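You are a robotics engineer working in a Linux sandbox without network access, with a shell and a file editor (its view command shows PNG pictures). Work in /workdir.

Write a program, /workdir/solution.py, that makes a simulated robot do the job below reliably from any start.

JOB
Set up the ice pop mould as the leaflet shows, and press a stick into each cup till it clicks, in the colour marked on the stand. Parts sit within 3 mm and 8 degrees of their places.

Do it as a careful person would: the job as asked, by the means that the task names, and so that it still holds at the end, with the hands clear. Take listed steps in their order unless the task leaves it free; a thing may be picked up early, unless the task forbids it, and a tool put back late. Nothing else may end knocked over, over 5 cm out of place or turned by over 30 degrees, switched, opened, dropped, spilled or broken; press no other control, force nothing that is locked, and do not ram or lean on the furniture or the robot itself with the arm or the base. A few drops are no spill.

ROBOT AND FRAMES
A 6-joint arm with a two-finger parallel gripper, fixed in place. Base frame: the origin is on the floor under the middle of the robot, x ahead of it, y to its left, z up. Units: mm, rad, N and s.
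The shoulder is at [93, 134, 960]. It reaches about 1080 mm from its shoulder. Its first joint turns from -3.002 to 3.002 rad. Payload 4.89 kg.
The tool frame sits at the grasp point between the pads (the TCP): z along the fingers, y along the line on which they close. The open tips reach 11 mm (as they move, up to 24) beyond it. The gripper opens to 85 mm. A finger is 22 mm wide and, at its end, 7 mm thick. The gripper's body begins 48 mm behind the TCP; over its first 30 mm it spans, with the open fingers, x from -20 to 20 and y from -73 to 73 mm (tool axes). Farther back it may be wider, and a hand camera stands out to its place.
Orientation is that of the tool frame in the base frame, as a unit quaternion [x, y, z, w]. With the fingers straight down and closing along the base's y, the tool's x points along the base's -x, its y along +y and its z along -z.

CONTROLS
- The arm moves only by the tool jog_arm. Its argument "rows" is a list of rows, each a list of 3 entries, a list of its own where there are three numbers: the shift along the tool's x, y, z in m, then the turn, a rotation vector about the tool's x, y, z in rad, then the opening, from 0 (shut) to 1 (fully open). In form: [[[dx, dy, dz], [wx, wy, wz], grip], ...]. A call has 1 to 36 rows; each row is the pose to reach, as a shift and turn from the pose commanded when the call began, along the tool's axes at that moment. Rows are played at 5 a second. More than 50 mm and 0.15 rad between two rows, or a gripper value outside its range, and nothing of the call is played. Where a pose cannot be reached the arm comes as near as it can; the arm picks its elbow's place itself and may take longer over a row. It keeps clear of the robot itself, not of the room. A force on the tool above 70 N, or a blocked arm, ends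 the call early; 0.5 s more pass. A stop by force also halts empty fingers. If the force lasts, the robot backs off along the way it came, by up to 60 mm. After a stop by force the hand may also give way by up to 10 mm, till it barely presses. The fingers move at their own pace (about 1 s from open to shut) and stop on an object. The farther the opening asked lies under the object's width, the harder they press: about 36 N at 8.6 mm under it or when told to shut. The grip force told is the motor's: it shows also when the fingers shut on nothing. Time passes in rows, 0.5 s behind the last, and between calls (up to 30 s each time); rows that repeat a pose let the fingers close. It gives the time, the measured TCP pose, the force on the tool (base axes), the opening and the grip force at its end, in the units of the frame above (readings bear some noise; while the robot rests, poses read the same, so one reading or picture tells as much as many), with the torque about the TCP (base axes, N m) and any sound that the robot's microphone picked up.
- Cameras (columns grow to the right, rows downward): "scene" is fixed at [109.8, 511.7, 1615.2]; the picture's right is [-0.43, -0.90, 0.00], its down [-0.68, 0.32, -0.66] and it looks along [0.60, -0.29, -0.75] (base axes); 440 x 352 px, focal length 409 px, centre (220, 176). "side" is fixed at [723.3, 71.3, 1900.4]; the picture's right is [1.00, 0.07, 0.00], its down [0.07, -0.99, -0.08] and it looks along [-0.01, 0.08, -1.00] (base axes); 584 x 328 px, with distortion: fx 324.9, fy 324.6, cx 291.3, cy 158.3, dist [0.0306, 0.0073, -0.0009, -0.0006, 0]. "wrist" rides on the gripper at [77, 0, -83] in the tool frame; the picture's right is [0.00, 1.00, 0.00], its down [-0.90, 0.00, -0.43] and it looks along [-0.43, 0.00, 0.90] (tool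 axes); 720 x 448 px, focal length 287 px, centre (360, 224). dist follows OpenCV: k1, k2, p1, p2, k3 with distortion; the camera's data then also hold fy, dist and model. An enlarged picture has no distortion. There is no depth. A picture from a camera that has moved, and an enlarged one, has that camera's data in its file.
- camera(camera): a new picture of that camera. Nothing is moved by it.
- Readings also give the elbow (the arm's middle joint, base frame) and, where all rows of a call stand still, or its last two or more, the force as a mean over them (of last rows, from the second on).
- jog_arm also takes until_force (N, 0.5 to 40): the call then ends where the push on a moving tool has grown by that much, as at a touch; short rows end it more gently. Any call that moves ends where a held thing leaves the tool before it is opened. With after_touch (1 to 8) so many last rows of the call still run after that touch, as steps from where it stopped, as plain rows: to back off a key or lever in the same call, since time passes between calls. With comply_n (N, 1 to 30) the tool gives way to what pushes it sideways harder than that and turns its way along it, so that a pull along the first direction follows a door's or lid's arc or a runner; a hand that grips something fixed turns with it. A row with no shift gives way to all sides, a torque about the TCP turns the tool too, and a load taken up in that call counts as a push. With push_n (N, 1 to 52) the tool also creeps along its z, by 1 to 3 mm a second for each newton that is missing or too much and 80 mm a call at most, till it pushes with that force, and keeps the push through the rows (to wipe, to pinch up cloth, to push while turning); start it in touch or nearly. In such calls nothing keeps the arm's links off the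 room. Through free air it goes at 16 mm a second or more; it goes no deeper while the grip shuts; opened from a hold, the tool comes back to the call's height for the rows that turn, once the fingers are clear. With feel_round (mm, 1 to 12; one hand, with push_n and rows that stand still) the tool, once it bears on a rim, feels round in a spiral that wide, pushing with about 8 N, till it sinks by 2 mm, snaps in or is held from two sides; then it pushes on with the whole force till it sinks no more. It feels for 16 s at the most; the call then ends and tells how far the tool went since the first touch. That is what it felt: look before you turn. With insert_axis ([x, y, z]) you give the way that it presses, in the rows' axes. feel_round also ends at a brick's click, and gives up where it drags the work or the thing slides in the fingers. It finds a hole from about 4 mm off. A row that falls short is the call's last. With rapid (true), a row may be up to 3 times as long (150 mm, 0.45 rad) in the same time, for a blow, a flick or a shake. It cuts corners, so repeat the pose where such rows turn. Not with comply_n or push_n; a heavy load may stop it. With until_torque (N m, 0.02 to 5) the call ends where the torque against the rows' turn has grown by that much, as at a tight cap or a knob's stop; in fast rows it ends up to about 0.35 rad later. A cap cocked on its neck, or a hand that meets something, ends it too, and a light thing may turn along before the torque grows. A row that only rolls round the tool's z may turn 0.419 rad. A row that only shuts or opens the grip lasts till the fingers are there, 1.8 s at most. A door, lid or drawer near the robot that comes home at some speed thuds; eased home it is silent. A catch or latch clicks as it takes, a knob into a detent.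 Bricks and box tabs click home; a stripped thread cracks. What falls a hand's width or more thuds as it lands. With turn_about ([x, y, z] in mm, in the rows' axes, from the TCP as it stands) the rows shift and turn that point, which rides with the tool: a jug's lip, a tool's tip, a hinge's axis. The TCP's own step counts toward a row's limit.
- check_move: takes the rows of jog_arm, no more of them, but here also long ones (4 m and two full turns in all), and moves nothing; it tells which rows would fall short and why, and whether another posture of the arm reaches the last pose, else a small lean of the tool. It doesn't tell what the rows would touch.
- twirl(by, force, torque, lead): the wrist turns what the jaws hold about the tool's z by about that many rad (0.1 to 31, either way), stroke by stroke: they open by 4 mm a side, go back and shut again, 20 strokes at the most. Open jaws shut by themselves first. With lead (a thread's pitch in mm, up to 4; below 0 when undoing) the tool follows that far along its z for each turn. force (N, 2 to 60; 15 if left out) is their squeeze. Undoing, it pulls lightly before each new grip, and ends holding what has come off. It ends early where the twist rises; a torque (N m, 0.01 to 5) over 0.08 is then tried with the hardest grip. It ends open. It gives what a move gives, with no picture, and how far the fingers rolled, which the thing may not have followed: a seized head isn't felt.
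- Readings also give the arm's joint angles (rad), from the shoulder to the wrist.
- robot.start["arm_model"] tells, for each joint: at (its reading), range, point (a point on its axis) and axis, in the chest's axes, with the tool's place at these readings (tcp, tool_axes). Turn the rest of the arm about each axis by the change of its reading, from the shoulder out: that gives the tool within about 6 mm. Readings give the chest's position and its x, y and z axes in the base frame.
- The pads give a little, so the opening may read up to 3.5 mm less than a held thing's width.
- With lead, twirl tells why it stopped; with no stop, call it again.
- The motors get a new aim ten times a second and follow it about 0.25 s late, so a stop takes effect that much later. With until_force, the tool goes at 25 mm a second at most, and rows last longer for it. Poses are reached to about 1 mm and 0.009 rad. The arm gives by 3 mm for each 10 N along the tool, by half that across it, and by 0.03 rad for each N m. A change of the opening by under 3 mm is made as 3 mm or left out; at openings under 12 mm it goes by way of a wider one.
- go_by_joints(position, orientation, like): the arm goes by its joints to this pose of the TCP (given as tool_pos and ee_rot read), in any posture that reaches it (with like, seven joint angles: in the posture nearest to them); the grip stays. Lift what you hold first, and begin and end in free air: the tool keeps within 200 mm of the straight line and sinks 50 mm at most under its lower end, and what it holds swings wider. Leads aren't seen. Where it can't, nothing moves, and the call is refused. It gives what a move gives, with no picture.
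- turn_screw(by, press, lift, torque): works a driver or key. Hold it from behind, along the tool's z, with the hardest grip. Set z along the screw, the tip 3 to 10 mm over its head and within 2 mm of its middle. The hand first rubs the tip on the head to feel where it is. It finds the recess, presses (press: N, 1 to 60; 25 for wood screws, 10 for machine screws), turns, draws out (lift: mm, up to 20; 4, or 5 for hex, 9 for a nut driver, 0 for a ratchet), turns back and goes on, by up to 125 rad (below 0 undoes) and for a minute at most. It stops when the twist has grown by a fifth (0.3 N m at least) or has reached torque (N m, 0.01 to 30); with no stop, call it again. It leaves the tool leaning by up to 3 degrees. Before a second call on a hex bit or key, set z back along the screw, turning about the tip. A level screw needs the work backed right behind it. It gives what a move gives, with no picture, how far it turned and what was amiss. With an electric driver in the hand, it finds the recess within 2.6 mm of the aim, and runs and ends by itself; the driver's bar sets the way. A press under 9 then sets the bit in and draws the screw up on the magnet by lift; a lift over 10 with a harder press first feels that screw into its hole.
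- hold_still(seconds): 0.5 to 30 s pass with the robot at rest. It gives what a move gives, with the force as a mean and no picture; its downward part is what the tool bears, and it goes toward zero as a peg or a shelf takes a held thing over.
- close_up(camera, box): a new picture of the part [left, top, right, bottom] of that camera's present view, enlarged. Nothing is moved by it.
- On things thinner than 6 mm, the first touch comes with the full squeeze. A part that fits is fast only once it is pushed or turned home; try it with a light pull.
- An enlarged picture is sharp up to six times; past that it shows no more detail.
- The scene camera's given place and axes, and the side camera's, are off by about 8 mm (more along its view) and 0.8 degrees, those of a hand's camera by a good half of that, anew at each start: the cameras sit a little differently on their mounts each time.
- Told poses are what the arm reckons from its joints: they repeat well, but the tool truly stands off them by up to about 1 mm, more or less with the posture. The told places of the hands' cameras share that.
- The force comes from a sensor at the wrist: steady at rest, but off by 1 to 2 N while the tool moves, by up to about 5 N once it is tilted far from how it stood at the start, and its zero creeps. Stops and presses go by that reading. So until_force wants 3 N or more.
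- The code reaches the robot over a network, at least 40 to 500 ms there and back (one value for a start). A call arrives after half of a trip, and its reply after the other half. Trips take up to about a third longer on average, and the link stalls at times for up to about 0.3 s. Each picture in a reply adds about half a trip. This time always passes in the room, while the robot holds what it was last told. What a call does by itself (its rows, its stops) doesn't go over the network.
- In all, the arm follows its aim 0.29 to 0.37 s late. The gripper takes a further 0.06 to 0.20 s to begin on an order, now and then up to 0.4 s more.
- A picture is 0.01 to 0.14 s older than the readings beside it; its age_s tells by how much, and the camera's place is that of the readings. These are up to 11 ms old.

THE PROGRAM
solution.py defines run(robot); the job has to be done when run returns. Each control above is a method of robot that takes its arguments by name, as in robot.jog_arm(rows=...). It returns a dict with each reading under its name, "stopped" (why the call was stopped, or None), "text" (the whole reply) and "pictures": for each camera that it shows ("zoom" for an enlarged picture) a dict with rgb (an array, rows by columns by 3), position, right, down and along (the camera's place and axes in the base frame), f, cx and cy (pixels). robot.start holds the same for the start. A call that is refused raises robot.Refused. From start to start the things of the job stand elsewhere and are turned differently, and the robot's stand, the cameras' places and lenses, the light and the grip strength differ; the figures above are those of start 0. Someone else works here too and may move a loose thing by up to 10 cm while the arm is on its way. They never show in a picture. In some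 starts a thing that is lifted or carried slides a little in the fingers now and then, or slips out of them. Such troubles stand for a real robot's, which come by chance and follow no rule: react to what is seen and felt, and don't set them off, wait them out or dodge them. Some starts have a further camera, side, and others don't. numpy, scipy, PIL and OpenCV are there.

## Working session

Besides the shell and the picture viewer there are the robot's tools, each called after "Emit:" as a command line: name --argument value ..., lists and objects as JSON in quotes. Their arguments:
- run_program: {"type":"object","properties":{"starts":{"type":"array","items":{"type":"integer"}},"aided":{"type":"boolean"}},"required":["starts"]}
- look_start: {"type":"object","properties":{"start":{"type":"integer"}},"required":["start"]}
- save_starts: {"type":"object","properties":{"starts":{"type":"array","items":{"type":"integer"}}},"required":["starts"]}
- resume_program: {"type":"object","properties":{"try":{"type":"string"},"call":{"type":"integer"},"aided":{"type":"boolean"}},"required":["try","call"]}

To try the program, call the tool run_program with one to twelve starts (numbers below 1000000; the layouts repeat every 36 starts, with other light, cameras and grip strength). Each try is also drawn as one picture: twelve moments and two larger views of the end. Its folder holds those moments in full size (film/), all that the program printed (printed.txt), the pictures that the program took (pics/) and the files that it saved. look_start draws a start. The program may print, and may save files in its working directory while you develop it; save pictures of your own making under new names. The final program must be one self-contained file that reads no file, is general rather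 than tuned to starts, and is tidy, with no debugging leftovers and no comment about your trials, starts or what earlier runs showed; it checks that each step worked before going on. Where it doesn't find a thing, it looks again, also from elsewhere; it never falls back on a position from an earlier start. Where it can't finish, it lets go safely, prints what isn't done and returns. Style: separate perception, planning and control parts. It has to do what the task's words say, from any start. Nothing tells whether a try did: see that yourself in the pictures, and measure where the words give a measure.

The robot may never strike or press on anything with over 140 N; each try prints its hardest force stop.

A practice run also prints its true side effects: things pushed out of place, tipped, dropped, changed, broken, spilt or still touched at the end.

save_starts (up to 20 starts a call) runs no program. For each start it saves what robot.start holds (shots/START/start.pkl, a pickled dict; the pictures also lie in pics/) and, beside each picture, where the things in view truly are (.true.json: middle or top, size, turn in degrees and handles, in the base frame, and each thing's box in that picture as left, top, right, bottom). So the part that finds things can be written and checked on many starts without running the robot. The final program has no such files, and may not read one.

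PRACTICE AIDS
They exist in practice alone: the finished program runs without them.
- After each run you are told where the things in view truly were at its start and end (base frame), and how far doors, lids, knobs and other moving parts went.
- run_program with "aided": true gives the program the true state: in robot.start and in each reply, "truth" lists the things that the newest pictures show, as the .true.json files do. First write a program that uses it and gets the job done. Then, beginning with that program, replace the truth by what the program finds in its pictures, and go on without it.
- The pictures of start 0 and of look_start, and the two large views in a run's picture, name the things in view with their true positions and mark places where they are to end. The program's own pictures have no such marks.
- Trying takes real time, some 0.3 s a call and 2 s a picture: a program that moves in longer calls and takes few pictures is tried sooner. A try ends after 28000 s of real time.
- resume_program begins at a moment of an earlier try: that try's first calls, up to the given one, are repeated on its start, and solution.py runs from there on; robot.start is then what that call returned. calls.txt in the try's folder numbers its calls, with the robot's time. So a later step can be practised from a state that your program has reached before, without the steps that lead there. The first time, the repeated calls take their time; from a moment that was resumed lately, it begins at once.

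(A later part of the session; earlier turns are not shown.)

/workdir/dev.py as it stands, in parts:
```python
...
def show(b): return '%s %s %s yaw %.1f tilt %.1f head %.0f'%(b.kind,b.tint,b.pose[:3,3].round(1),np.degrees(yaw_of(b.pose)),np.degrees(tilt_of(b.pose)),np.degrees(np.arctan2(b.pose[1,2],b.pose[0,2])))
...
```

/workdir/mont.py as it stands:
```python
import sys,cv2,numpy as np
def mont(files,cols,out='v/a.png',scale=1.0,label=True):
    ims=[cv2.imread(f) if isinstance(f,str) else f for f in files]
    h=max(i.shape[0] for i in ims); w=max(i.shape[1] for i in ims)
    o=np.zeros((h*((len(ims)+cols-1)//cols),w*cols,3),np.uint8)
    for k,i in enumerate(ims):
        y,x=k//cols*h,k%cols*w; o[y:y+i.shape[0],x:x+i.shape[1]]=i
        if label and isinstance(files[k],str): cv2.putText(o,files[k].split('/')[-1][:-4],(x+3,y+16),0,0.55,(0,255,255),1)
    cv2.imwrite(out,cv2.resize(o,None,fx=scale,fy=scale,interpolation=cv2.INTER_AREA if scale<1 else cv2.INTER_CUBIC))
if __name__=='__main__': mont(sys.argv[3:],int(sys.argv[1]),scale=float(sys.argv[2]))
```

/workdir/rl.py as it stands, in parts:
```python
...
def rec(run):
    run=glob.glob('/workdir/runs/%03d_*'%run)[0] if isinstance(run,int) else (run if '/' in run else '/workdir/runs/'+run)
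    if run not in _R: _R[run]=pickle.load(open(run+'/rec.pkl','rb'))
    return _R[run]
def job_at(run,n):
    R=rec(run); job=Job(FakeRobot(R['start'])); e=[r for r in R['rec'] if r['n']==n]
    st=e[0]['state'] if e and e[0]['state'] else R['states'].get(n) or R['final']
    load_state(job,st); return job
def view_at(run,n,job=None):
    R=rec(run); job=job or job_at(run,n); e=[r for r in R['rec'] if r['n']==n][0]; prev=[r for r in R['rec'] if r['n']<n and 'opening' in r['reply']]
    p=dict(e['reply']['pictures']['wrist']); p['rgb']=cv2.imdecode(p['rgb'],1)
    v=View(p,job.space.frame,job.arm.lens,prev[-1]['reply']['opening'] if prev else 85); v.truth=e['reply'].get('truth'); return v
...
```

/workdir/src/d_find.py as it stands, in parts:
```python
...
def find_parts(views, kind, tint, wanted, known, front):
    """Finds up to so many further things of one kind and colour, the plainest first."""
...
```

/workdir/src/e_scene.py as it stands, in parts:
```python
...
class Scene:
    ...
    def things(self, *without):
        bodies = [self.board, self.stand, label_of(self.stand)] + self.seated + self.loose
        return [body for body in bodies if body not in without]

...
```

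View /workdir/runs/037_start129/film.png

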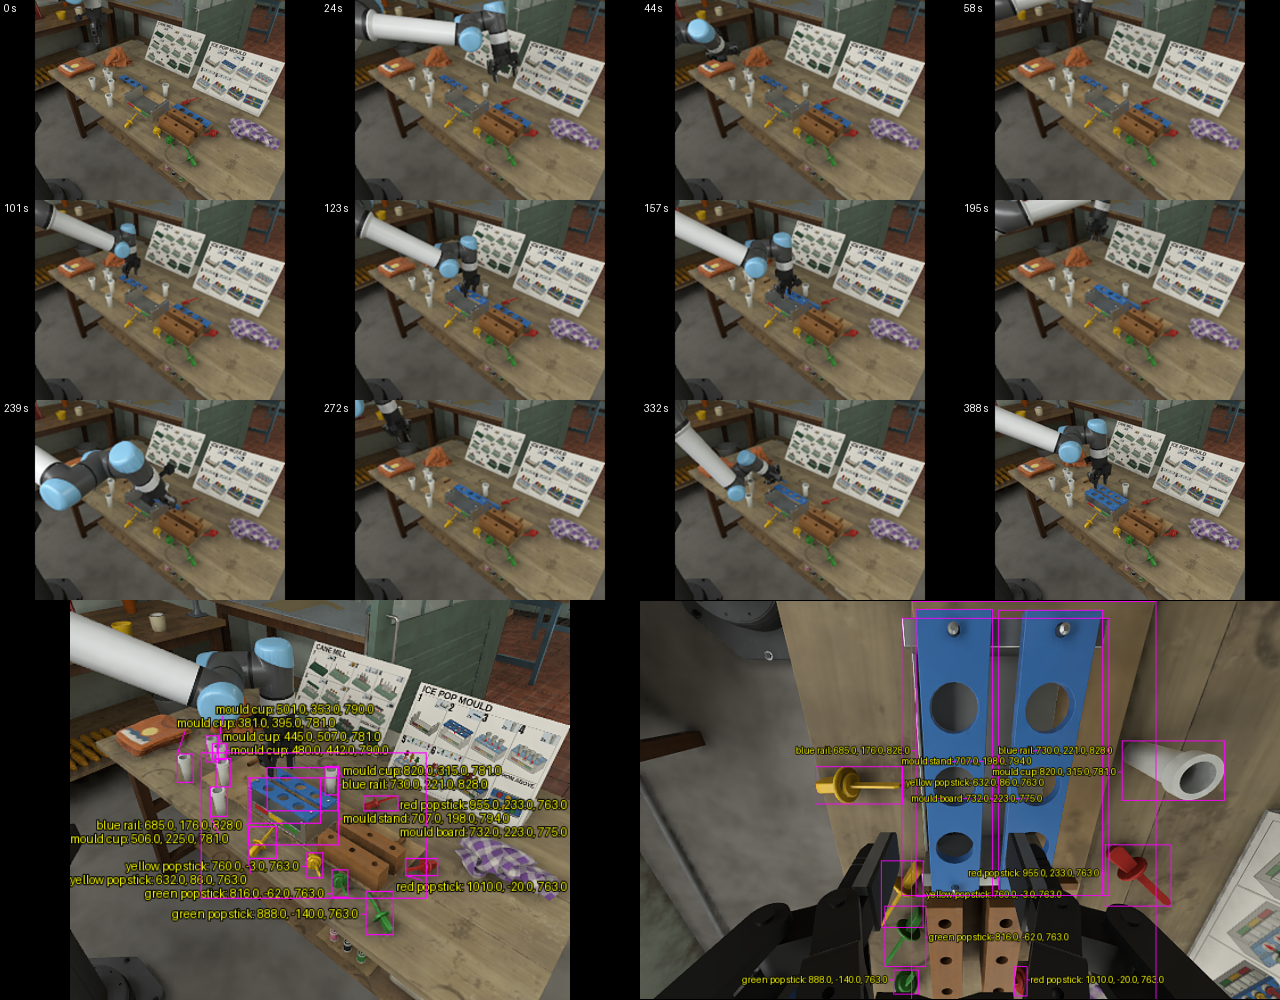

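```bash
cd /workdir; cat src/e_scene.py src/i_survey.py; for r in 024_start13 024_start2 024_start6 024_start7 026_start64 026_start68 030_start114 030_start119 034_start129; do echo == $r; grep -A3 -E "SETBACK" runs/$r/dev.log | grep -E "SETBACK|SURVEY" | head -3; grep -n -E "SURVEY|  rail blue" runs/$r/dev.log | grep -v confirm | head -8 | cut -c1-150; done
```

```text
# ======================================================================================
# Perception: the scene as a whole
# ======================================================================================

PARTS = [("rail", "blue", 2)] + [("stick", tint, 2) for tint in STICK_TINTS] + [("cup", "white", 6)]
NEAR_LEVEL = np.array([4, 4, 1.5, 0.002, 0.002, 0.04])


def levelled(T, height):
    return pose((*T[:2, 3], height), turn(yaw_of(T) * Z)[:3, :3])


class Scene:
    """What is known to be on the table, and how far the mould is built."""

    def __init__(self, seats, board, stand, rails, front):
        self.seats, self.board, self.stand, self.front = seats, board, stand, front
        self.loose, self.clutter = list(rails), []
        self.marks = [None] * len(CUP_XS)
        self.mould_seen = True          # in the latest overviews

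    @property
    def seated(self):
        return [seat.part for seat in self.seats if seat.part]

    def things(self, *without):
        bodies = [self.board, self.stand, label_of(self.stand)] + self.seated + self.loose
        return [body for body in bodies if body not in without]

    def obstacles(self, *without):
        return self.things(*without) + self.clutter

    def as_built(self, *without):
        """The obstacles as they will be when every seat is filled."""
        parts = [Body(seat.kind, SHAPES[seat.kind], self.stand.pose @ seat.place) for seat in self.seats]
        return self.obstacles(*self.seated, *without) + parts

    def put_in(self, part, seat):
        self.loose.remove(part)
        seat.part, part.pose = part, self.stand.pose @ seat.place

    def on_table(self):
        """The loose parts that rest on the table itself."""
        return [part for part in self.loose if apply(part.pose, part.shape.corners)[:, 2].min() < BOARD_TOP / 2]

    def shift_board(self, way):
        """Moves the board, and all that stands on it, by a vector."""
        left_behind = self.on_table()
        for body in [self.board] + [part for part in self.loose if part not in left_behind]:
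            body.pose = pose(way) @ body.pose
        self._put_stand(pose(way) @ self.stand.pose)

    def refit_mould(self, views, method=fit_group):
        """Fits the stand together with all that is seated in it; tells whether it was seen there."""
        before, members = self.stand.pose, [self.stand] + self.seated
        self._put_stand(levelled(before, BOARD_TOP))
        seen = method(views, members, self.things(*members), NEAR_LEVEL) > 0.45
        if not seen:
            self._put_stand(before)
        return seen

    def follow_mould(self, view, trust=0.5):
        """Checks the mould in one view. Of a shift that is small, only the trusted share is believed."""
        before = self.stand.pose
        seen = self.refit_mould([view])
        step = step_between(before, self.stand.pose)
        if np.linalg.norm(step[:2]) < 2.6 and abs(step[5]) < rad(0.7):
            self._put_stand(before @ nudge(step * trust))
        return seen

    def _put_stand(self, new_pose):
        self.stand.pose = new_pose
        for seat in self.seats:
            if seat.part:
                seat.part.pose = new_pose @ seat.place

    def _taken(self, seat):
        return seat.part or any(seat.harbours(part, self.stand) for part in self.loose)

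    def _check(self, views, seat):
        """Counts a seat as empty again if its part is gone or does not sit right."""
        others, trial = self.things(seat.part), seat.part.at(seat.part.pose)
        if confirm(views, trial, others):
            if not seat.fits(trial, self.stand):
                self.loose.append(trial)
                seat.part = None
        elif is_missing(views, trial, others):
            seat.part = None

    def _is_there(self, views, part):
        others = self.things(part)
        return confirm(views, part, others) or confirm(views, part, others, FREE, nearby(views, part, others))

    def update(self, views):
        """Brings all that is known up to date from a set of overviews. Seats are judged only if the mould is seen."""
        self.board.pose = levelled(self.board.pose, 0)
        relocate(views, [self.board], [], FLAT)
        self.mould_seen = self.refit_mould(views, relocate)
        for seat in reversed(self.seats * self.mould_seen):
            if seat.part and not any(seat in other.supports and self._taken(other) for other in self.seats):
                self._check(views, seat)
        self.loose = [part for part in self.loose if self._is_there(views, part)]
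        for kind, tint, number in PARTS:
            wanted = number - sum(part.tint == tint for part in self.seated + self.loose)
            self.loose += find_parts(views, kind, tint, wanted, self.things(), self.front)
        seen = read_label(views, self.stand, self.seated + self.loose)
        self.marks = [old or new for old, new in zip(self.marks, seen)]
        self.clutter = find_clutter(views, self.things(), self.front)


# ======================================================================================
# Control: looking round
# ======================================================================================

# Each overview: where the camera stands, what it looks at, and which way is up in the picture.
OVERVIEWS = [((0, -250, 330), (0, 0, 30), 90), ((290, -160, 400), (280, 10, 0), 90),
             ((250, 60, 400), (300, 40, 0), 0), ((60, 190, 400), (140, 50, 0), -40),
             ((-250, 170, 400), (-230, 30, 0), 200), ((-40, 0, 420), (-40, 40, 0), 140)]
FURTHER_OVERVIEWS = 4       # chosen to show the places that these leave out
WATCHED = grid((-520, 521), (-160, 241), (40, 41), step=40.0).reshape(-1, 3)
FIRST_LOOKS = [((-40, -120, 540), (0, 30, 0), 90), ((-200, -160, 560), (-60, 30, 0), 90)]
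# Until the table has been seen, the arm keeps out of these boxes: the work, and all behind it.
UNSEEN = [Body("unseen", Shape(plain=[box((-500, 500), (-180, 300), (0, 150)),
                                      box((-500, 500), (300, 700), (0, 330))]), np.eye(4))]


class Surveyor:
    """Finds the board, sets the frame on it, and takes overviews of the table."""

    def __init__(self, arm):
        self.arm, self.space = arm, arm.space
        self.rounds = 0

    def _view_from(self, tools, obstacles):
        """A list with the view from the first of these tool poses that the arm gets to, or an empty one."""
        for tool in tools[:20]:
            path = self.space.route(self.arm.pose, tool, self.arm.opening, obstacles)
            if path is not None:
                return [self.arm.look()] if self.arm.follow(path) else []
        return []

    def _views_from(self, viewpoints, obstacles, offset):
        return [view for eye, target, roll in viewpoints for view in
                self._view_from(overview_poses(self.space, np.add(eye, offset), target, rad(roll)), obstacles)]

    def _overviews(self, obstacles, offset):
        views = self._views_from(OVERVIEWS, obstacles, offset)
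        for _ in range(FURTHER_OVERVIEWS if views else 0):
            views += self._view_from(further_overviews(self.space, WATCHED, [view.tool for view in views]), obstacles)
        return views

    def _reframe(self, board_pose, views, bodies=()):
        self.space.frame = self.space.frame @ board_pose
        for view in views:
            view.told = invert(board_pose) @ view.told
        for body in bodies:
            body.pose = invert(board_pose) @ body.pose

    def _glances(self):
        """The pictures given at the start; then new ones, with the hand raised and swung to both sides."""
        yield [View(picture, np.eye(4), Lens()) for picture in self.arm.robot.start["pictures"].values()]
        raised = self.space.joints(shift(z=150) @ self.arm.pose)[0]
        for swing in (0.0, 0.5, -0.5, 1.0, -1.0):
            path = self.space.route(self.arm.pose, self.space.tools(raised + swing * np.eye(6)[0])[0], FULL_OPENING, [])
            if path is not None and self.arm.follow(path):
                yield [self.arm.look()]

    def _find_board(self):
        """Sets the frame roughly on the board."""
        for views in self._glances():
            found = [board for board in map(locate_board, views) if board is not None]
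            if found:
                break
        else:
            raise Setback("the board is not to be seen")
        self._reframe(found[np.argmax(board_scorer(views)(np.array(found)))], views)
        higher = max(self.arm.pose[2, 3] + 130 - FIRST_LOOKS[0][0][2], 0)
        looks = self._views_from(FIRST_LOOKS, [], (0, 0, higher))
        seeds = [shift(*place) for place in grid((-150, 151), (-150, 151), (-120, 151), step=20.0).reshape(-1, 3)]
        board = search(board_scorer(looks), np.array(seeds), (12, 12, 12, 0, 0, 0.05))
        self._reframe(board, [])

    def first_survey(self, seats):
        self._find_board()
        views = self._overviews(UNSEEN, (0, 0, 0))
        if len(views) < 3:
            raise Setback("the table cannot be looked over")
        self.arm.lens.gain = TABLE_COLOUR / table_colour(views)
        bodies = calibrate(views)
        if not bodies or bodies[0].kind != "board":
            raise Setback("the board does not look as it should")
        self._reframe(levelled(bodies[0].pose, bodies[0].pose[2, 3]), views, bodies)
        stands = [body for body in bodies if body.kind == "stand"] + [Body("stand", STAND, STAND_START, "white")]
        scene = Scene(seats, bodies[0], stands[0], [body for body in bodies if body.kind == "rail"], table_front(views))
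        scene.update(views)
        return scene

    def survey(self, scene):
        """Looks the table over anew, from slightly other places each time."""
        self.rounds += 1
        scene.update(self._overviews(scene.obstacles() + UNSEEN, 35 * heading(2.4 * self.rounds)))


== 024_start13
[50] SETBACK the move was cut short
6:[24] SURVEY 10 views; marks ['red', 'yellow', 'green'] seated 0 loose 14 board [-0. -0.] yaw 0.0
7:[24]       rail blue [-225.3  101.3   26.1] yaw 0.0 tilt 0.2 head 92
8:[24]       rail blue [224.9 101.4  26.1] yaw 0.0 tilt 0.1 head 152
53:[72] SURVEY 10 views; marks ['red', 'yellow', 'green'] seated 1 loose 12 board [-0.   0.2] yaw -0.1
68:[93] SURVEY 10 views; marks ['red', 'yellow', 'green'] seated 1 loose 12 board [-0.1  0. ] yaw -0.0
83:[114] SURVEY 10 views; marks ['red', 'yellow', 'green'] seated 1 loose 12 board [-0.1 -0.3] yaw 0.0
152:[183] SURVEY 10 views; marks ['red', 'yellow', 'green'] seated 4 loose 9 board [-0.   0.1] yaw -0.0
247:[289] SURVEY 10 views; marks ['red', 'yellow', 'green'] seated 7 loose 6 board [-0.1 -0.1] yaw -0.0
== 024_start2
[49] SETBACK a stick did not come up
[72] SURVEY 10 views; marks ['red', 'yellow', 'green'] seated 0 loose 14 board [-0.1 -0.3] yaw 0.1
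[163] SETBACK the move was cut short
5:[26] SURVEY 10 views; marks ['red', 'yellow', 'green'] seated 0 loose 14 board [0. 0.] yaw -0.0
6:[26]       rail blue [-225.6  101.5   26.2] yaw 0.0 tilt 0.1 head -64
7:[26]       rail blue [225.  101.7  26.1] yaw -0.0 tilt 0.2 head -90
42:[72] SURVEY 10 views; marks ['red', 'yellow', 'green'] seated 0 loose 14 board [-0.1 -0.3] yaw 0.1
43:[72]       rail blue [-225.4  101.3   26.5] yaw -0.0 tilt 0.3 head 103
44:[72]       rail blue [224.9 101.6  26.4] yaw 0.0 tilt 0.3 head -87
154:[182] SURVEY 9 views; marks ['red', 'yellow', 'green'] seated 4 loose 10 board [-0.   0.1] yaw -0.0
238:[267] SURVEY 10 views; marks ['red', 'yellow', 'green'] seated 8 loose 6 board [-0.1 -0. ] yaw 0.0
== 024_start6
[51] SETBACK the move was cut short
[99] SETBACK a cup did not come up
[120] SURVEY 9 views; marks ['red', 'yellow', 'green'] seated 2 loose 12 board [0.1 0.3] yaw -0.1
6:[26] SURVEY 10 views; marks ['red', 'yellow', 'green'] seated 0 loose 14 board [0. 0.] yaw -0.0
7:[26]       rail blue [-225.3  101.7   26. ] yaw -0.0 tilt 0.2 head -101
8:[26]       rail blue [225.1 101.7  26.2] yaw -0.0 tilt 0.1 head -109
51:[75] SURVEY 10 views; marks ['red', 'yellow', 'green'] seated 1 loose 13 board [0.1 0. ] yaw -0.0
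64:[75]       rail blue [108.2 151.8  17. ] yaw -61.3 tilt 8.5 head 179
92:[120] SURVEY 9 views; marks ['red', 'yellow', 'green'] seated 2 loose 12 board [0.1 0.3] yaw -0.1
215:[238] SURVEY 10 views; marks ['red', 'yellow', 'green'] seated 8 loose 6 board [-0.   0.2] yaw -0.0
280:[313] SURVEY 10 views; marks ['red', 'yellow', 'green'] seated 10 loose 4 board [0.2 0.2] yaw -0.0
== 024_start7
[66] SETBACK a rail did not come up
[89] SURVEY 10 views; marks ['red', 'yellow', 'green'] seated 1 loose 13 board [0.2 0.2] yaw -0.0
[333] SETBACK the move was cut short
6:[26] SURVEY 10 views; marks ['red', 'yellow', 'green'] seated 0 loose 14 board [ 0. -0.] yaw 0.0
7:[26]       rail blue [-225.5  101.7   25.9] yaw 0.0 tilt 0.1 head -102
8:[26]       rail blue [225.2 101.6  26.3] yaw -0.1 tilt 0.5 head -103
61:[89] SURVEY 10 views; marks ['red', 'yellow', 'green'] seated 1 loose 13 board [0.2 0.2] yaw -0.0
62:[89]       rail blue [223.5  99.7  26.3] yaw -3.3 tilt 0.1 head -46
203:[222] SURVEY 9 views; marks ['red', 'yellow', 'green'] seated 8 loose 6 board [-0.   0.3] yaw -0.1
331:[356] SURVEY 10 views; marks ['red', 'yellow', 'green'] seated 13 loose 1 board [0.2 0.2] yaw -0.0
368:[411] SURVEY 10 views; marks ['red', 'yellow', 'green'] seated 14 loose 0 board [ 0.2 -0. ] yaw -0.0
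== 026_start64
[48] SETBACK a rail did not come up
[71] SURVEY 10 views; marks ['red', 'yellow', 'green'] seated 1 loose 13 board [-0.2 -0.1] yaw 0.0
[228] SETBACK a stick did not come up
5:[25] SURVEY 10 views; marks ['red', 'yellow', 'green'] seated 0 loose 14 board [-0. -0.] yaw 0.0
6:[25]       rail blue [-225.6  101.2   26.5] yaw 0.1 tilt 0.1 head 49
7:[25]       rail blue [224.9 101.7  26. ] yaw 0.0 tilt 0.3 head 85
46:[71] SURVEY 10 views; marks ['red', 'yellow', 'green'] seated 1 loose 13 board [-0.2 -0.1] yaw 0.0
47:[71]       rail blue [222.5 100.2  26.1] yaw -0.6 tilt 0.5 head 82
187:[203] SURVEY 9 views; marks ['red', 'yellow', 'green'] seated 8 loose 6 board [-0.4 -0.1] yaw 0.1
223:[252] SURVEY 10 views; marks ['red', 'yellow', 'green'] seated 9 loose 5 board [-0.2 -0.2] yaw 0.0
419:[472] SURVEY 10 views; marks ['red', 'yellow', 'green'] seated 14 loose 0 board [-0.3 -0.3] yaw 0.1
== 026_start68
5:[25] SURVEY 10 views; marks ['red', 'yellow', 'green'] seated 0 loose 14 board [0. 0.] yaw -0.0
6:[25]       rail blue [-225.4  101.6   25.1] yaw 0.0 tilt 0.3 head -107
7:[25]       rail blue [225.2 101.8  26. ] yaw 0.0 tilt 0.2 head -118
41:[63] SURVEY 10 views; marks ['red', 'yellow', 'green'] seated 1 loose 13 board [ 0.2 -0. ] yaw -0.0
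42:[63]       rail blue [225.3 101.5  26.5] yaw -0.0 tilt 0.2 head -179
59:[84] SURVEY 9 views; marks ['red', 'yellow', 'green'] seated 1 loose 13 board [ 0.2 -0.1] yaw -0.0
60:[84]       rail blue [225.4 101.4  26.3] yaw -0.0 tilt 0.3 head -154
75:[106] SURVEY 10 views; marks ['red', 'yellow', 'green'] seated 1 loose 13 board [ 0.1 -0.1] yaw -0.0
== 030_start114
[34] SETBACK the move was cut short
[147] SETBACK the move was cut short
5:[25] SURVEY 10 views; marks ['red', 'yellow', 'green'] seated 0 loose 14 board [ 0. -0.] yaw 0.0
6:[25]       rail blue [-225.4  101.5   25.8] yaw 0.0 tilt 0.0 head -161
7:[25]       rail blue [225.1 101.7  25.9] yaw -0.0 tilt 0.5 head -91
33:[57] SURVEY 10 views; marks ['red', 'yellow', 'green'] seated 0 loose 14 board [-0.  -0.2] yaw 0.0
34:[57]       rail blue [225.1 101.4  26.2] yaw -0.0 tilt 0.4 head 98
47:[57]       rail blue [-183.7  111.4   26.1] yaw -2.1 tilt 0.1 head -118
150:[168] SURVEY 9 views; marks ['red', 'yellow', 'green'] seated 5 loose 9 board [ 0.  -0.3] yaw -0.0
216:[238] SURVEY 10 views; marks ['red', 'yellow', 'green'] seated 8 loose 6 board [ 0. -0.] yaw -0.0
== 030_start119
[34] SETBACK the move was cut short
[56] SURVEY 10 views; marks ['red', 'yellow', 'green'] seated 0 loose 14 board [0.1 0.4] yaw -0.1
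[176] SETBACK a cup did not come up
5:[25] SURVEY 10 views; marks ['red', 'yellow', 'green'] seated 0 loose 14 board [0. 0.] yaw -0.0
6:[25]       rail blue [-225.3  101.7   26. ] yaw -0.0 tilt 0.3 head 87
7:[25]       rail blue [225.3 101.6  26. ] yaw -0.0 tilt 0.2 head -97
31:[56] SURVEY 10 views; marks ['red', 'yellow', 'green'] seated 0 loose 14 board [0.1 0.4] yaw -0.1
32:[56]       rail blue [-224.5  100.9   26.2] yaw -0.4 tilt 0.1 head -9
33:[56]       rail blue [225.3 101.5  26.3] yaw 0.0 tilt 0.1 head -99
181:[198] SURVEY 10 views; marks ['red', 'yellow', 'green'] seated 7 loose 7 board [-0.1 -0.1] yaw -0.0
208:[236] SURVEY 10 views; marks ['red', 'yellow', 'green'] seated 8 loose 6 board [-0.1  0.3] yaw -0.1
== 034_start129
[46] SETBACK a rail did not come up
[68] SURVEY 10 views; marks ['red', 'yellow', 'green'] seated 1 loose 13 board [-0.4  0. ] yaw -0.0
[158] SETBACK the move was cut short
5:[23] SURVEY 10 views; marks ['red', 'yellow', 'green'] seated 0 loose 14 board [0. 0.] yaw -0.0
6:[23]       rail blue [-225.5  101.5   26.5] yaw 0.0 tilt 0.1 head 64
7:[23]       rail blue [225.  101.6  26. ] yaw 0.0 tilt 0.1 head 76
46:[68] SURVEY 10 views; marks ['red', 'yellow', 'green'] seated 1 loose 13 board [-0.4  0. ] yaw -0.0
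47:[68]       rail blue [222.8 100.2  26.5] yaw 0.6 tilt 0.6 head 81
163:[177] SURVEY 9 views; marks ['red', 'yellow', 'green'] seated 6 loose 8 board [-0.3  0.1] yaw 0.0
209:[232] SURVEY 10 views; marks ['red', 'yellow', 'green'] seated 8 loose 6 board [-0.2  0.1] yaw -0.0
274:[312] SURVEY 10 views; marks ['red', 'yellow', 'green'] seated 9 loose 5 board [-0.2 -0.1] yaw -0.0
```

```bash
cd /workdir; cat src/d_find.py
```

```text
# ======================================================================================
# Perception: finding the things
# ======================================================================================

SHAPES = dict(rail=RAIL, cup=CUP, stick=STICK)
RAIL_STARTS = [shift(x, y, REST_TOP + RAIL_HALF[2]) for x, y in RAIL_RESTS]
STAND_START = shift(z=BOARD_TOP)
LEAST_EDGES = dict(rail=0.5, cup=0.55, stick=0.45)      # share of an outline that has to be seen
VOXEL = 6.0
AREA = (-640, 640), (-230, 560)     # the part of the table that is searched, in x and y


def grid(*ranges, step):
    return np.stack(np.meshgrid(*[np.arange(low, high, step) for low, high in ranges], indexing="ij"), -1)


def board_scorer(views):
    """Scores poses of the board by its rack, and by the rails and the stand on it."""
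    blue, wood, white = (Evidence(views, tint) for tint in ("blue", "wood", "white"))
    rails = np.vstack([apply(start, RAIL.probes) for start in RAIL_STARTS])
    beside = np.vstack([apply(start, RAIL.probes[:18:2] * (1.15, 1.7, 1)) for start in RAIL_STARTS])
    stand = apply(STAND_START, STAND.probes[::2])
    return lambda poses: (blue.score(poses, rails) - 0.5 * blue.score(poses, beside)
                          + 0.5 * wood.score(poses, BOARD.probes) + 0.2 * white.score(poses, stand))


def locate_board(view):
    """The board's rough pose from one wide picture, or None. Each blue patch is tried as a rail."""
    _, _, sizes, centres = cv2.connectedComponentsWithStats((view.tints["blue"] > 0.5).astype(np.uint8))
    patches = [i for i in 1 + np.argsort(-sizes[1:, cv2.CC_STAT_AREA])[:10] if sizes[i, cv2.CC_STAT_AREA] > 25]
    turns = np.array([turn(yaw * Z) for yaw in rad(np.arange(0, 360, 5))])
    turns = np.concatenate([turns @ invert(start) @ shift(x) for start in RAIL_STARTS for x in (-50, 0, 50)])
    eye, rays = view.camera[:3, 3], view.rays(centres[patches]) @ view.camera[:3, :3].T
    seeds = [pose(eye + ray * (height - eye[2]) / ray[2]) @ turns
             for ray in rays[rays[:, 2] < -0.2] for height in np.arange(550, min(1000, eye[2] - 150), 30)]
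    if not seeds:
        return None
    score = board_scorer([view])
    best = search(score, np.concatenate(seeds), (20, 20, 25, 0, 0, 0.06), rounds=8, kept=60, tried=900)
    seeds = [pose(share * (eye - best[:3, 3]) + x * best[:3, 0]) @ best
             for share in np.linspace(-0.1, 0.2, 31) for x in range(-60, 61, 15)]
    best = search(score, np.array(seeds), (10, 10, 10, 0, 0, 0.03))
    return best if score(best[None])[0] > 0.4 else None


def table_colour(views):
    """The colour of the bare table round the board."""
    places = grid((-400, 400), (-150, 250), (0, 1), step=12.0).reshape(-1, 3)
    places = places[(places[:, 1] < BOARD_Y[0] - 25) | (places[:, 1] > BOARD_Y[1] + 35)]
    sights = [(view, *view.sight(places, view.depths(()))) for view in views]
    return np.median(np.vstack([sample(view.rgb, pixels[seen]) for view, pixels, seen in sights]), axis=0)


def calibrate(views):
    """Fits the board, the stand, the rails and the camera's mount. Returns the bodies that fit."""
    board_pose = search(board_scorer(views), np.eye(4)[None], (15, 15, 10, 0, 0, 0.04))
    board = Body("board", BOARD, board_pose, "wood")
    bodies = [board, Body("stand", STAND, board_pose @ STAND_START, "white")]
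    bodies += [Body("rail", RAIL, board_pose @ start, "blue") for start in RAIL_STARTS]
    for view in views:
        seen_at = search(board_scorer([view]), board_pose[None], (6, 6, 0, 0, 0, 0), rounds=5, tried=150)
        view.slack = invert(view.told) @ board_pose @ invert(seen_at) @ view.told
    for slack, reaches in ((8, (10, 9, 7, 5, 4, 3)), (1, (8, 6, 4, 3)), (0.3, (4, 4, 3, 3)), (0.3, (3, 2, 2, 1.5))):
        doubt = (0.05, 0.05, 0.05, 1e-4, 1e-4, 1e-4) if slack > 1 else (8, 8, 8, 1e-4, 1e-4, 0.05)
        quality = fit(views, dict.fromkeys(bodies, doubt), reaches=reaches, slack=slack)
    return [body for body in bodies if quality[body][0] > 0.4]


def label_of(stand):
    return Body("label", LABEL, stand.pose)


def read_label(views, stand, bodies):
    """The colour marked on the stand for each column of cups, or None where the bodies hide it."""
    patch = grid((-15, 16), (-64, -63), (LABEL_HEIGHT - 3, LABEL_HEIGHT + 4), step=3.0).reshape(-1, 3)
    places = apply(stand.pose, patch + np.outer(CUP_XS, X)[:, None])
    facing = [view for view in views if unit(apply(invert(stand.pose), view.camera[:3, 3]) + 64 * Y)[1] < -0.3]
    shares = []
    for tint in STICK_TINTS:
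        agreement, count = Evidence(facing, tint, bodies).at(places)
        shares.append(agreement.sum(1) / np.maximum(count.sum(1), 8))
    return [STICK_TINTS[np.argmax(column)] if column.max() > 0.5 else None for column in np.array(shares).T]


def table_front(views):
    """The line of the table's front edge, from where the table's colour is seen."""
    places = grid(*AREA, (0, 1), step=10.0)[:, :, 0]
    agreement, count = Evidence(views, "table").at(places)
    bare = ndimage.binary_opening((agreement > 1.5) & (agreement > 0.9 * count), np.ones((2, 2)))
    sides = ConvexHull(cv2.boxPoints(cv2.minAreaRect(places[bare, :2].astype(np.float32)))).equations
    return sides[np.argmin(sides[:, 1])]


def edge_distance(points, front):
    return -(points[..., :2] @ front[:2] + front[2])


def over_table(points, front):
    return edge_distance(points, front) > 8


def seed_poses(kind, place, random, count=2000):
    """Poses in which a thing of this kind might have the given place near its middle, or a stick on its stem."""
    turns = Rotation.random(count, random_state=random).as_matrix()
    if kind == "rail":
        turns = Rotation.from_euler("ZYX", random.uniform(-1, 1, (count, 3)) * rad([180, 25, 90])).as_matrix()
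    level = np.arange(count) < count // 6
    turns[level] = Rotation.from_rotvec(np.outer(random.uniform(0, 2 * np.pi, level.sum()), Z)).as_matrix()
    centre, spread = dict(rail=((0, 0, 0), (50, 8, 3)), cup=((0, 0, 50), (4, 4, 16)),
                          stick=((0, 0, 10), (3, 3, 9)))[kind]
    on_thing = random.normal(centre, spread, (count, 3))
    if kind == "stick":
        on_thing[-count // 4:, 2] -= 45
    poses = np.tile(np.eye(4), (count, 1, 1))
    poses[:, :3, :3] = turns
    poses[:, :3, 3] = place - np.einsum("nij,nj->ni", turns, on_thing)
    return poses


def best_pose(evidence, kind, seeds):
    """The pose, near the seeds, at which the views best show the thing; it may not cut the table.
    One view does not tell how a rail is tilted."""
    probes = SHAPES[kind].probes
    tilts = (0.2, 0.2) if kind != "rail" else (0.25, 0.06) if len(evidence.views) > 1 else (0, 0)

    def score(poses):
        sunk = np.maximum(-apply(poses, probes)[..., 2].min(1), 0)
        return evidence.score(poses, probes) - 0.03 * sunk

    return search(score, seeds, (4, 4, 5, *tilts, 0.4 if kind == "stick" else 0.1))


def refine(views, body, others, doubt=FREE):
    """Fits one body's edges, and returns the fit's quality. A stick that may be turned is tried from several
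    turns about its axis and, as it looks much the same from above, on its head as well."""
    turning = body.kind == "stick" and doubt[5] > 0.1
    rolls = rad([0, 45, 90, 135] if turning else [0])
    doubt = (*doubt[:5], 1e-4) if body.kind == "cup" else doubt

    def best_fit(starts):
        trials = [body.at(start @ turn(roll * Z)) for start in starts for roll in rolls]
        fits = [(fit(views, {trial: doubt}, others)[trial], trial.pose) for trial in trials]
        return max(fits, key=lambda pair: pair[0])

    starts = [body.pose]
    if turning and rad(6) < tilt_of(body.pose) < rad(45):
        starts.append(pose(apply(body.pose, 15 * Z) - 15 * Z, axes_from(Z, body.pose[:3, 0])))
    quality, body.pose = best_fit(starts)
    if turning and quality[0] < 0.8 and not is_lying(body):
        other_quality, other_pose = best_fit([body.pose @ shift(z=DISC_TOP) @ turn(np.pi * X)])
        if other_quality[0] > max(quality[0] + 0.1, 0.75):
            quality, body.pose = other_quality, other_pose
    return quality


def shown_share(evidence, body):
    """How much of what can be seen of the body has its colour, and how much can be seen."""
    agreement, count = evidence.at(apply(body.pose, body.shape.probes))
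    return (agreement.sum() + 0.6) / (count.sum() + 1), count.mean()


def spill(evidence, body):
    """How much of the ground just round the body's outline has its colour, too."""
    edges = body.shape.edges[~body.shape.is_mouth]
    halo = apply(body.pose, edges[:, 0] + 4 * unit(edges[:, 2] + edges[:, 3]))
    beside = [np.isinf(body.entry(view.camera[:3, 3], halo, grow=2)) for view, _ in evidence.views]
    agreement, count = evidence.at(halo, beside)
    return agreement.sum() / (count.sum() + 5)


def confirm(views, body, others, doubt=FREE, or_at=()):
    """Fits a body to the views where it is thought to be or, if it is well in sight and fits badly there,
    at other likely poses. Tells whether they show it. If not, it stays as it was."""
    evidence, best, to_beat = Evidence(views, body.tint, others), None, -np.inf
    for number, guess in enumerate(itertools.chain([body.pose], or_at)):
        trial = body.at(guess)
        edges, count = refine(views, trial, others, doubt)
        share, sightings = shown_share(evidence, trial)
        if edges > LEAST_EDGES[body.kind] and count >= 12 and share > 1.1 - edges:
            unlikely = 0.09 * (number > 0) + (distance(trial.pose, body.pose) / 40) ** 2
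            merit = edges - spill(evidence, trial) + 0.15 * np.log(count) - unlikely
            if merit > to_beat:
                best, to_beat = trial, merit
            if edges > 0.88 - 0.08 * (number == 0) or sightings < 0.3:
                break
    if best:
        body.pose = best.pose
    return best is not None


def nearby(views, body, others, normal=Z):
    """Poses to which a body may have slid or turned, in the plane with this normal."""
    plane = pose(body.middle, axes_from(normal, X))
    local = invert(plane) @ body.pose
    slides = scatter(np.tile(plane, (600, 1, 1)), (8, 8, 1, 0.03, 0.03, 0.3), np.random.default_rng(0))
    found = best_pose(Evidence(views, body.tint, others), body.kind, slides @ local)
    yield pose(found[:3, 3], axes_from(found[:3, 2], body.pose[:3, 0]))
    yield from (plane @ pose(offset) @ local for offset in circle(7, count=6))


def fit_group(views, bodies, others, doubt, **options):
    """Fits bodies that move as one with the first; returns the share of their edges that is seen."""
    quality = fit(views, {bodies[0]: doubt}, others, riders=bodies[1:], **options).values()
    return sum(share * count for share, count in quality) / max(sum(count for _, count in quality), 30)


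def relocate(views, bodies, others, doubt):
    """As fit_group; but if the bodies fit badly, the level ground round them is searched for their colours."""
    share = fit_group(views, bodies, others, doubt)
    if share > 0.72:
        return share
    lead = bodies[0].pose
    offsets = [invert(lead) @ body.pose for body in bodies]
    clues = [(Evidence(views, body.tint), apply(at, body.shape.probes)) for body, at in zip(bodies, offsets)]
    seeds = [lead @ shift(x, y) @ turn(yaw * Z) for yaw in (-0.4, -0.2, 0, 0.2, 0.4)
             for x, y in grid((-108, 109), (-108, 109), step=12.0).reshape(-1, 2)]
    found = search(lambda poses: sum(evidence.score(poses, probes) for evidence, probes in clues),
                   np.array(seeds), (6, 6, 0, 0, 0, 0.06), rounds=8)
    trials = [body.at(found @ at) for body, at in zip(bodies, offsets)]
    if fit_group(views, trials, others, FLAT, reaches=(10, 9, 8, 6, 4, 3, 2, 1.5, 1)) < share + 0.08:
        return share
    for body, trial in zip(bodies, trials):
        body.pose = trial.pose
    return fit_group(views, bodies, others, doubt)


def is_missing(views, body, others):
    """Whether the views look well at the body's place and do not show its colour there."""
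    share, sightings = shown_share(Evidence(views, body.tint, others), body)
    return sightings > 0.5 and share < 0.35


def find_parts(views, kind, tint, wanted, known, front):
    """Finds up to so many further things of one kind and colour, the plainest first."""
    places = grid(AREA[0], (AREA[1][0], 380), (2, 150), step=VOXEL)
    open_places = over_table(places, front)
    random, found = np.random.default_rng(1), []
    for _ in range(wanted + 14):
        if len(found) >= wanted:
            break
        tinted = [body for body in known + found if body.tint == tint or body.kind == "label" and kind == "stick"]
        evidence = Evidence(views, tint, known + found, tinted)
        agreement, count = evidence.at(places[open_places])
        filled = np.zeros(open_places.shape, np.float32)
        filled[open_places] = ramp(agreement / np.maximum(count, 2), 0.55, 0.95) * ramp(count, -1, 4)
        open_places &= filled > 0
        blobs = ndimage.gaussian_filter(filled, 1.0)
        if kind == "cup":
            blobs = ndimage.gaussian_filter(filled, 1.5) - 1.3 * ndimage.gaussian_filter(filled, 5.0)
        if blobs.max() < 0.15:
            break
        peak = places[np.unravel_index(np.argmax(blobs), blobs.shape)]
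        body = Body(kind, SHAPES[kind], best_pose(evidence, kind, seed_poses(kind, peak, random)), tint)
        edges, _ = refine(views, body, known + found)
        share, sightings = shown_share(evidence, body)
        if edges > LEAST_EDGES[kind] and share > min(0.75, 1.22 - edges) and sightings > 0.7:
            found.append(body)
        else:
            open_places &= np.linalg.norm(places - peak, axis=-1) > 35
    return found


class Heap:
    """Things of unknown shape, kept as the distance to them from each point of a grid."""
    STEP = 10.0

    def __init__(self, places, filled):
        self.origin, self.points = places[0, 0, 0], places[filled]
        self.distances = ndimage.distance_transform_edt(~filled) * self.STEP - self.STEP / 2
        self.low, self.high = self.points.min(0) - self.STEP / 2, self.points.max(0) + self.STEP / 2
        self.points = np.array([self.low, self.high])

    def gap(self, points):
        cells = ((points - self.origin) / self.STEP).T
        return ndimage.map_coordinates(self.distances, cells, order=1, mode="nearest")


def find_clutter(views, known, front):
    """Whatever else stands on the table, up to the height at which some view sees past it."""
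    places = grid(*AREA, (5, 340), step=Heap.STEP)
    evidence = Evidence(views, "table", known, blank=known)
    agreement, count = evidence.at(places)
    covered = over_table(places[:, :, 0], front) & (count[:, :, 0] > 0) & (agreement[:, :, 0] < 0.3)
    patches, patch_count = ndimage.label(ndimage.binary_opening(covered, np.ones((3, 3))))
    levels = places.shape[2]
    heights = np.logical_and.accumulate(agreement < 0.5, axis=2).sum(2) * (patches > 0)
    for patch in (patches == number + 1 for number in range(patch_count)):
        measured = heights[patch][heights[patch] < levels]
        low = len(measured) > 0.6 * patch.sum()
        heights[patch] = np.minimum(heights[patch], np.percentile(measured, 80)) if low else levels
    filled = np.arange(levels) < heights[..., None]
    return [Body("clutter", Shape(plain=[Heap(places, filled)]), np.eye(4))] if filled.any() else []
```

```bash
cd /workdir; cat > t35.py <<'EOF'
exec(open('/workdir/rl.py').read())
for run,n in [('024_start6',75),('024_start7',89),('026_start64',71),('030_start114',57),('030_start119',56),('034_start129',68),('024_start13',72)]:
    R=rec(run)
    ns=[]
    for r in reversed([r for r in R['rec'] if r['n']<=n and r['name']=='camera']):
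        if len(ns)<10 and n-r['n']<=23: ns.append(r['n'])
    job=job_at(run,n); sc=job.scene
    views=[view_at(run,k,job) for k in ns]
    sc.loose=[b for b in sc.loose if b.kind!='rail']
    wanted=2-sum(b.kind=='rail' for b in sc.seated)
    t=time.time()
    f=find_parts(views,'rail','blue',wanted,sc.things(),sc.front)
    print(run,len(ns),[show(b) for b in f],'%.1fs'%(time.time()-t),flush=True)
EOF
grep -n "^def show" tl.py dev.py; OMP_NUM_THREADS=1 python3 t35.py
```

```text
tl.py:20:def show(b): return '%s %s %s yaw %.0f tilt %.1f head %.0f'%(b.kind,b.tint,b.pose[:3,3].round(1),np.degrees(yaw_of(b.pose)),np.degrees(tilt_of(b.pose)),np.degrees(np.arctan2(b.pose[1,2],b.pose[0,2])))
dev.py:11:def show(b): return '%s %s %s yaw %.1f tilt %.1f head %.0f'%(b.kind,b.tint,b.pose[:3,3].round(1),np.degrees(yaw_of(b.pose)),np.degrees(tilt_of(b.pose)),np.degrees(np.arctan2(b.pose[1,2],b.pose[0,2])))
024_start6 10 ['rail blue [108.2 151.8  17.1] yaw -61 tilt 7.8 head 174'] 1.0s
024_start7 10 ['rail blue [223.2  99.6  26.3] yaw 176 tilt 0.2 head 107'] 1.4s
026_start64 10 ['rail blue [222.5 100.2  26.1] yaw 179 tilt 0.5 head 83'] 0.8s
030_start114 10 ['rail blue [225.  101.4  26.5] yaw -180 tilt 178.6 head -80', 'rail blue [-183.6  111.4   26.1] yaw 178 tilt 0.1 head 129'] 1.1s
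030_start119 10 ['rail blue [-224.5  100.7   25.5] yaw 180 tilt 2.9 head 94', 'rail blue [225.4 101.5  26.2] yaw 0 tilt 0.3 head -91'] 1.5s
034_start129 10 ['rail blue [222.8 100.2  26.5] yaw 1 tilt 0.6 head 82'] 0.8s
024_start13 10 [] 0.6s
```

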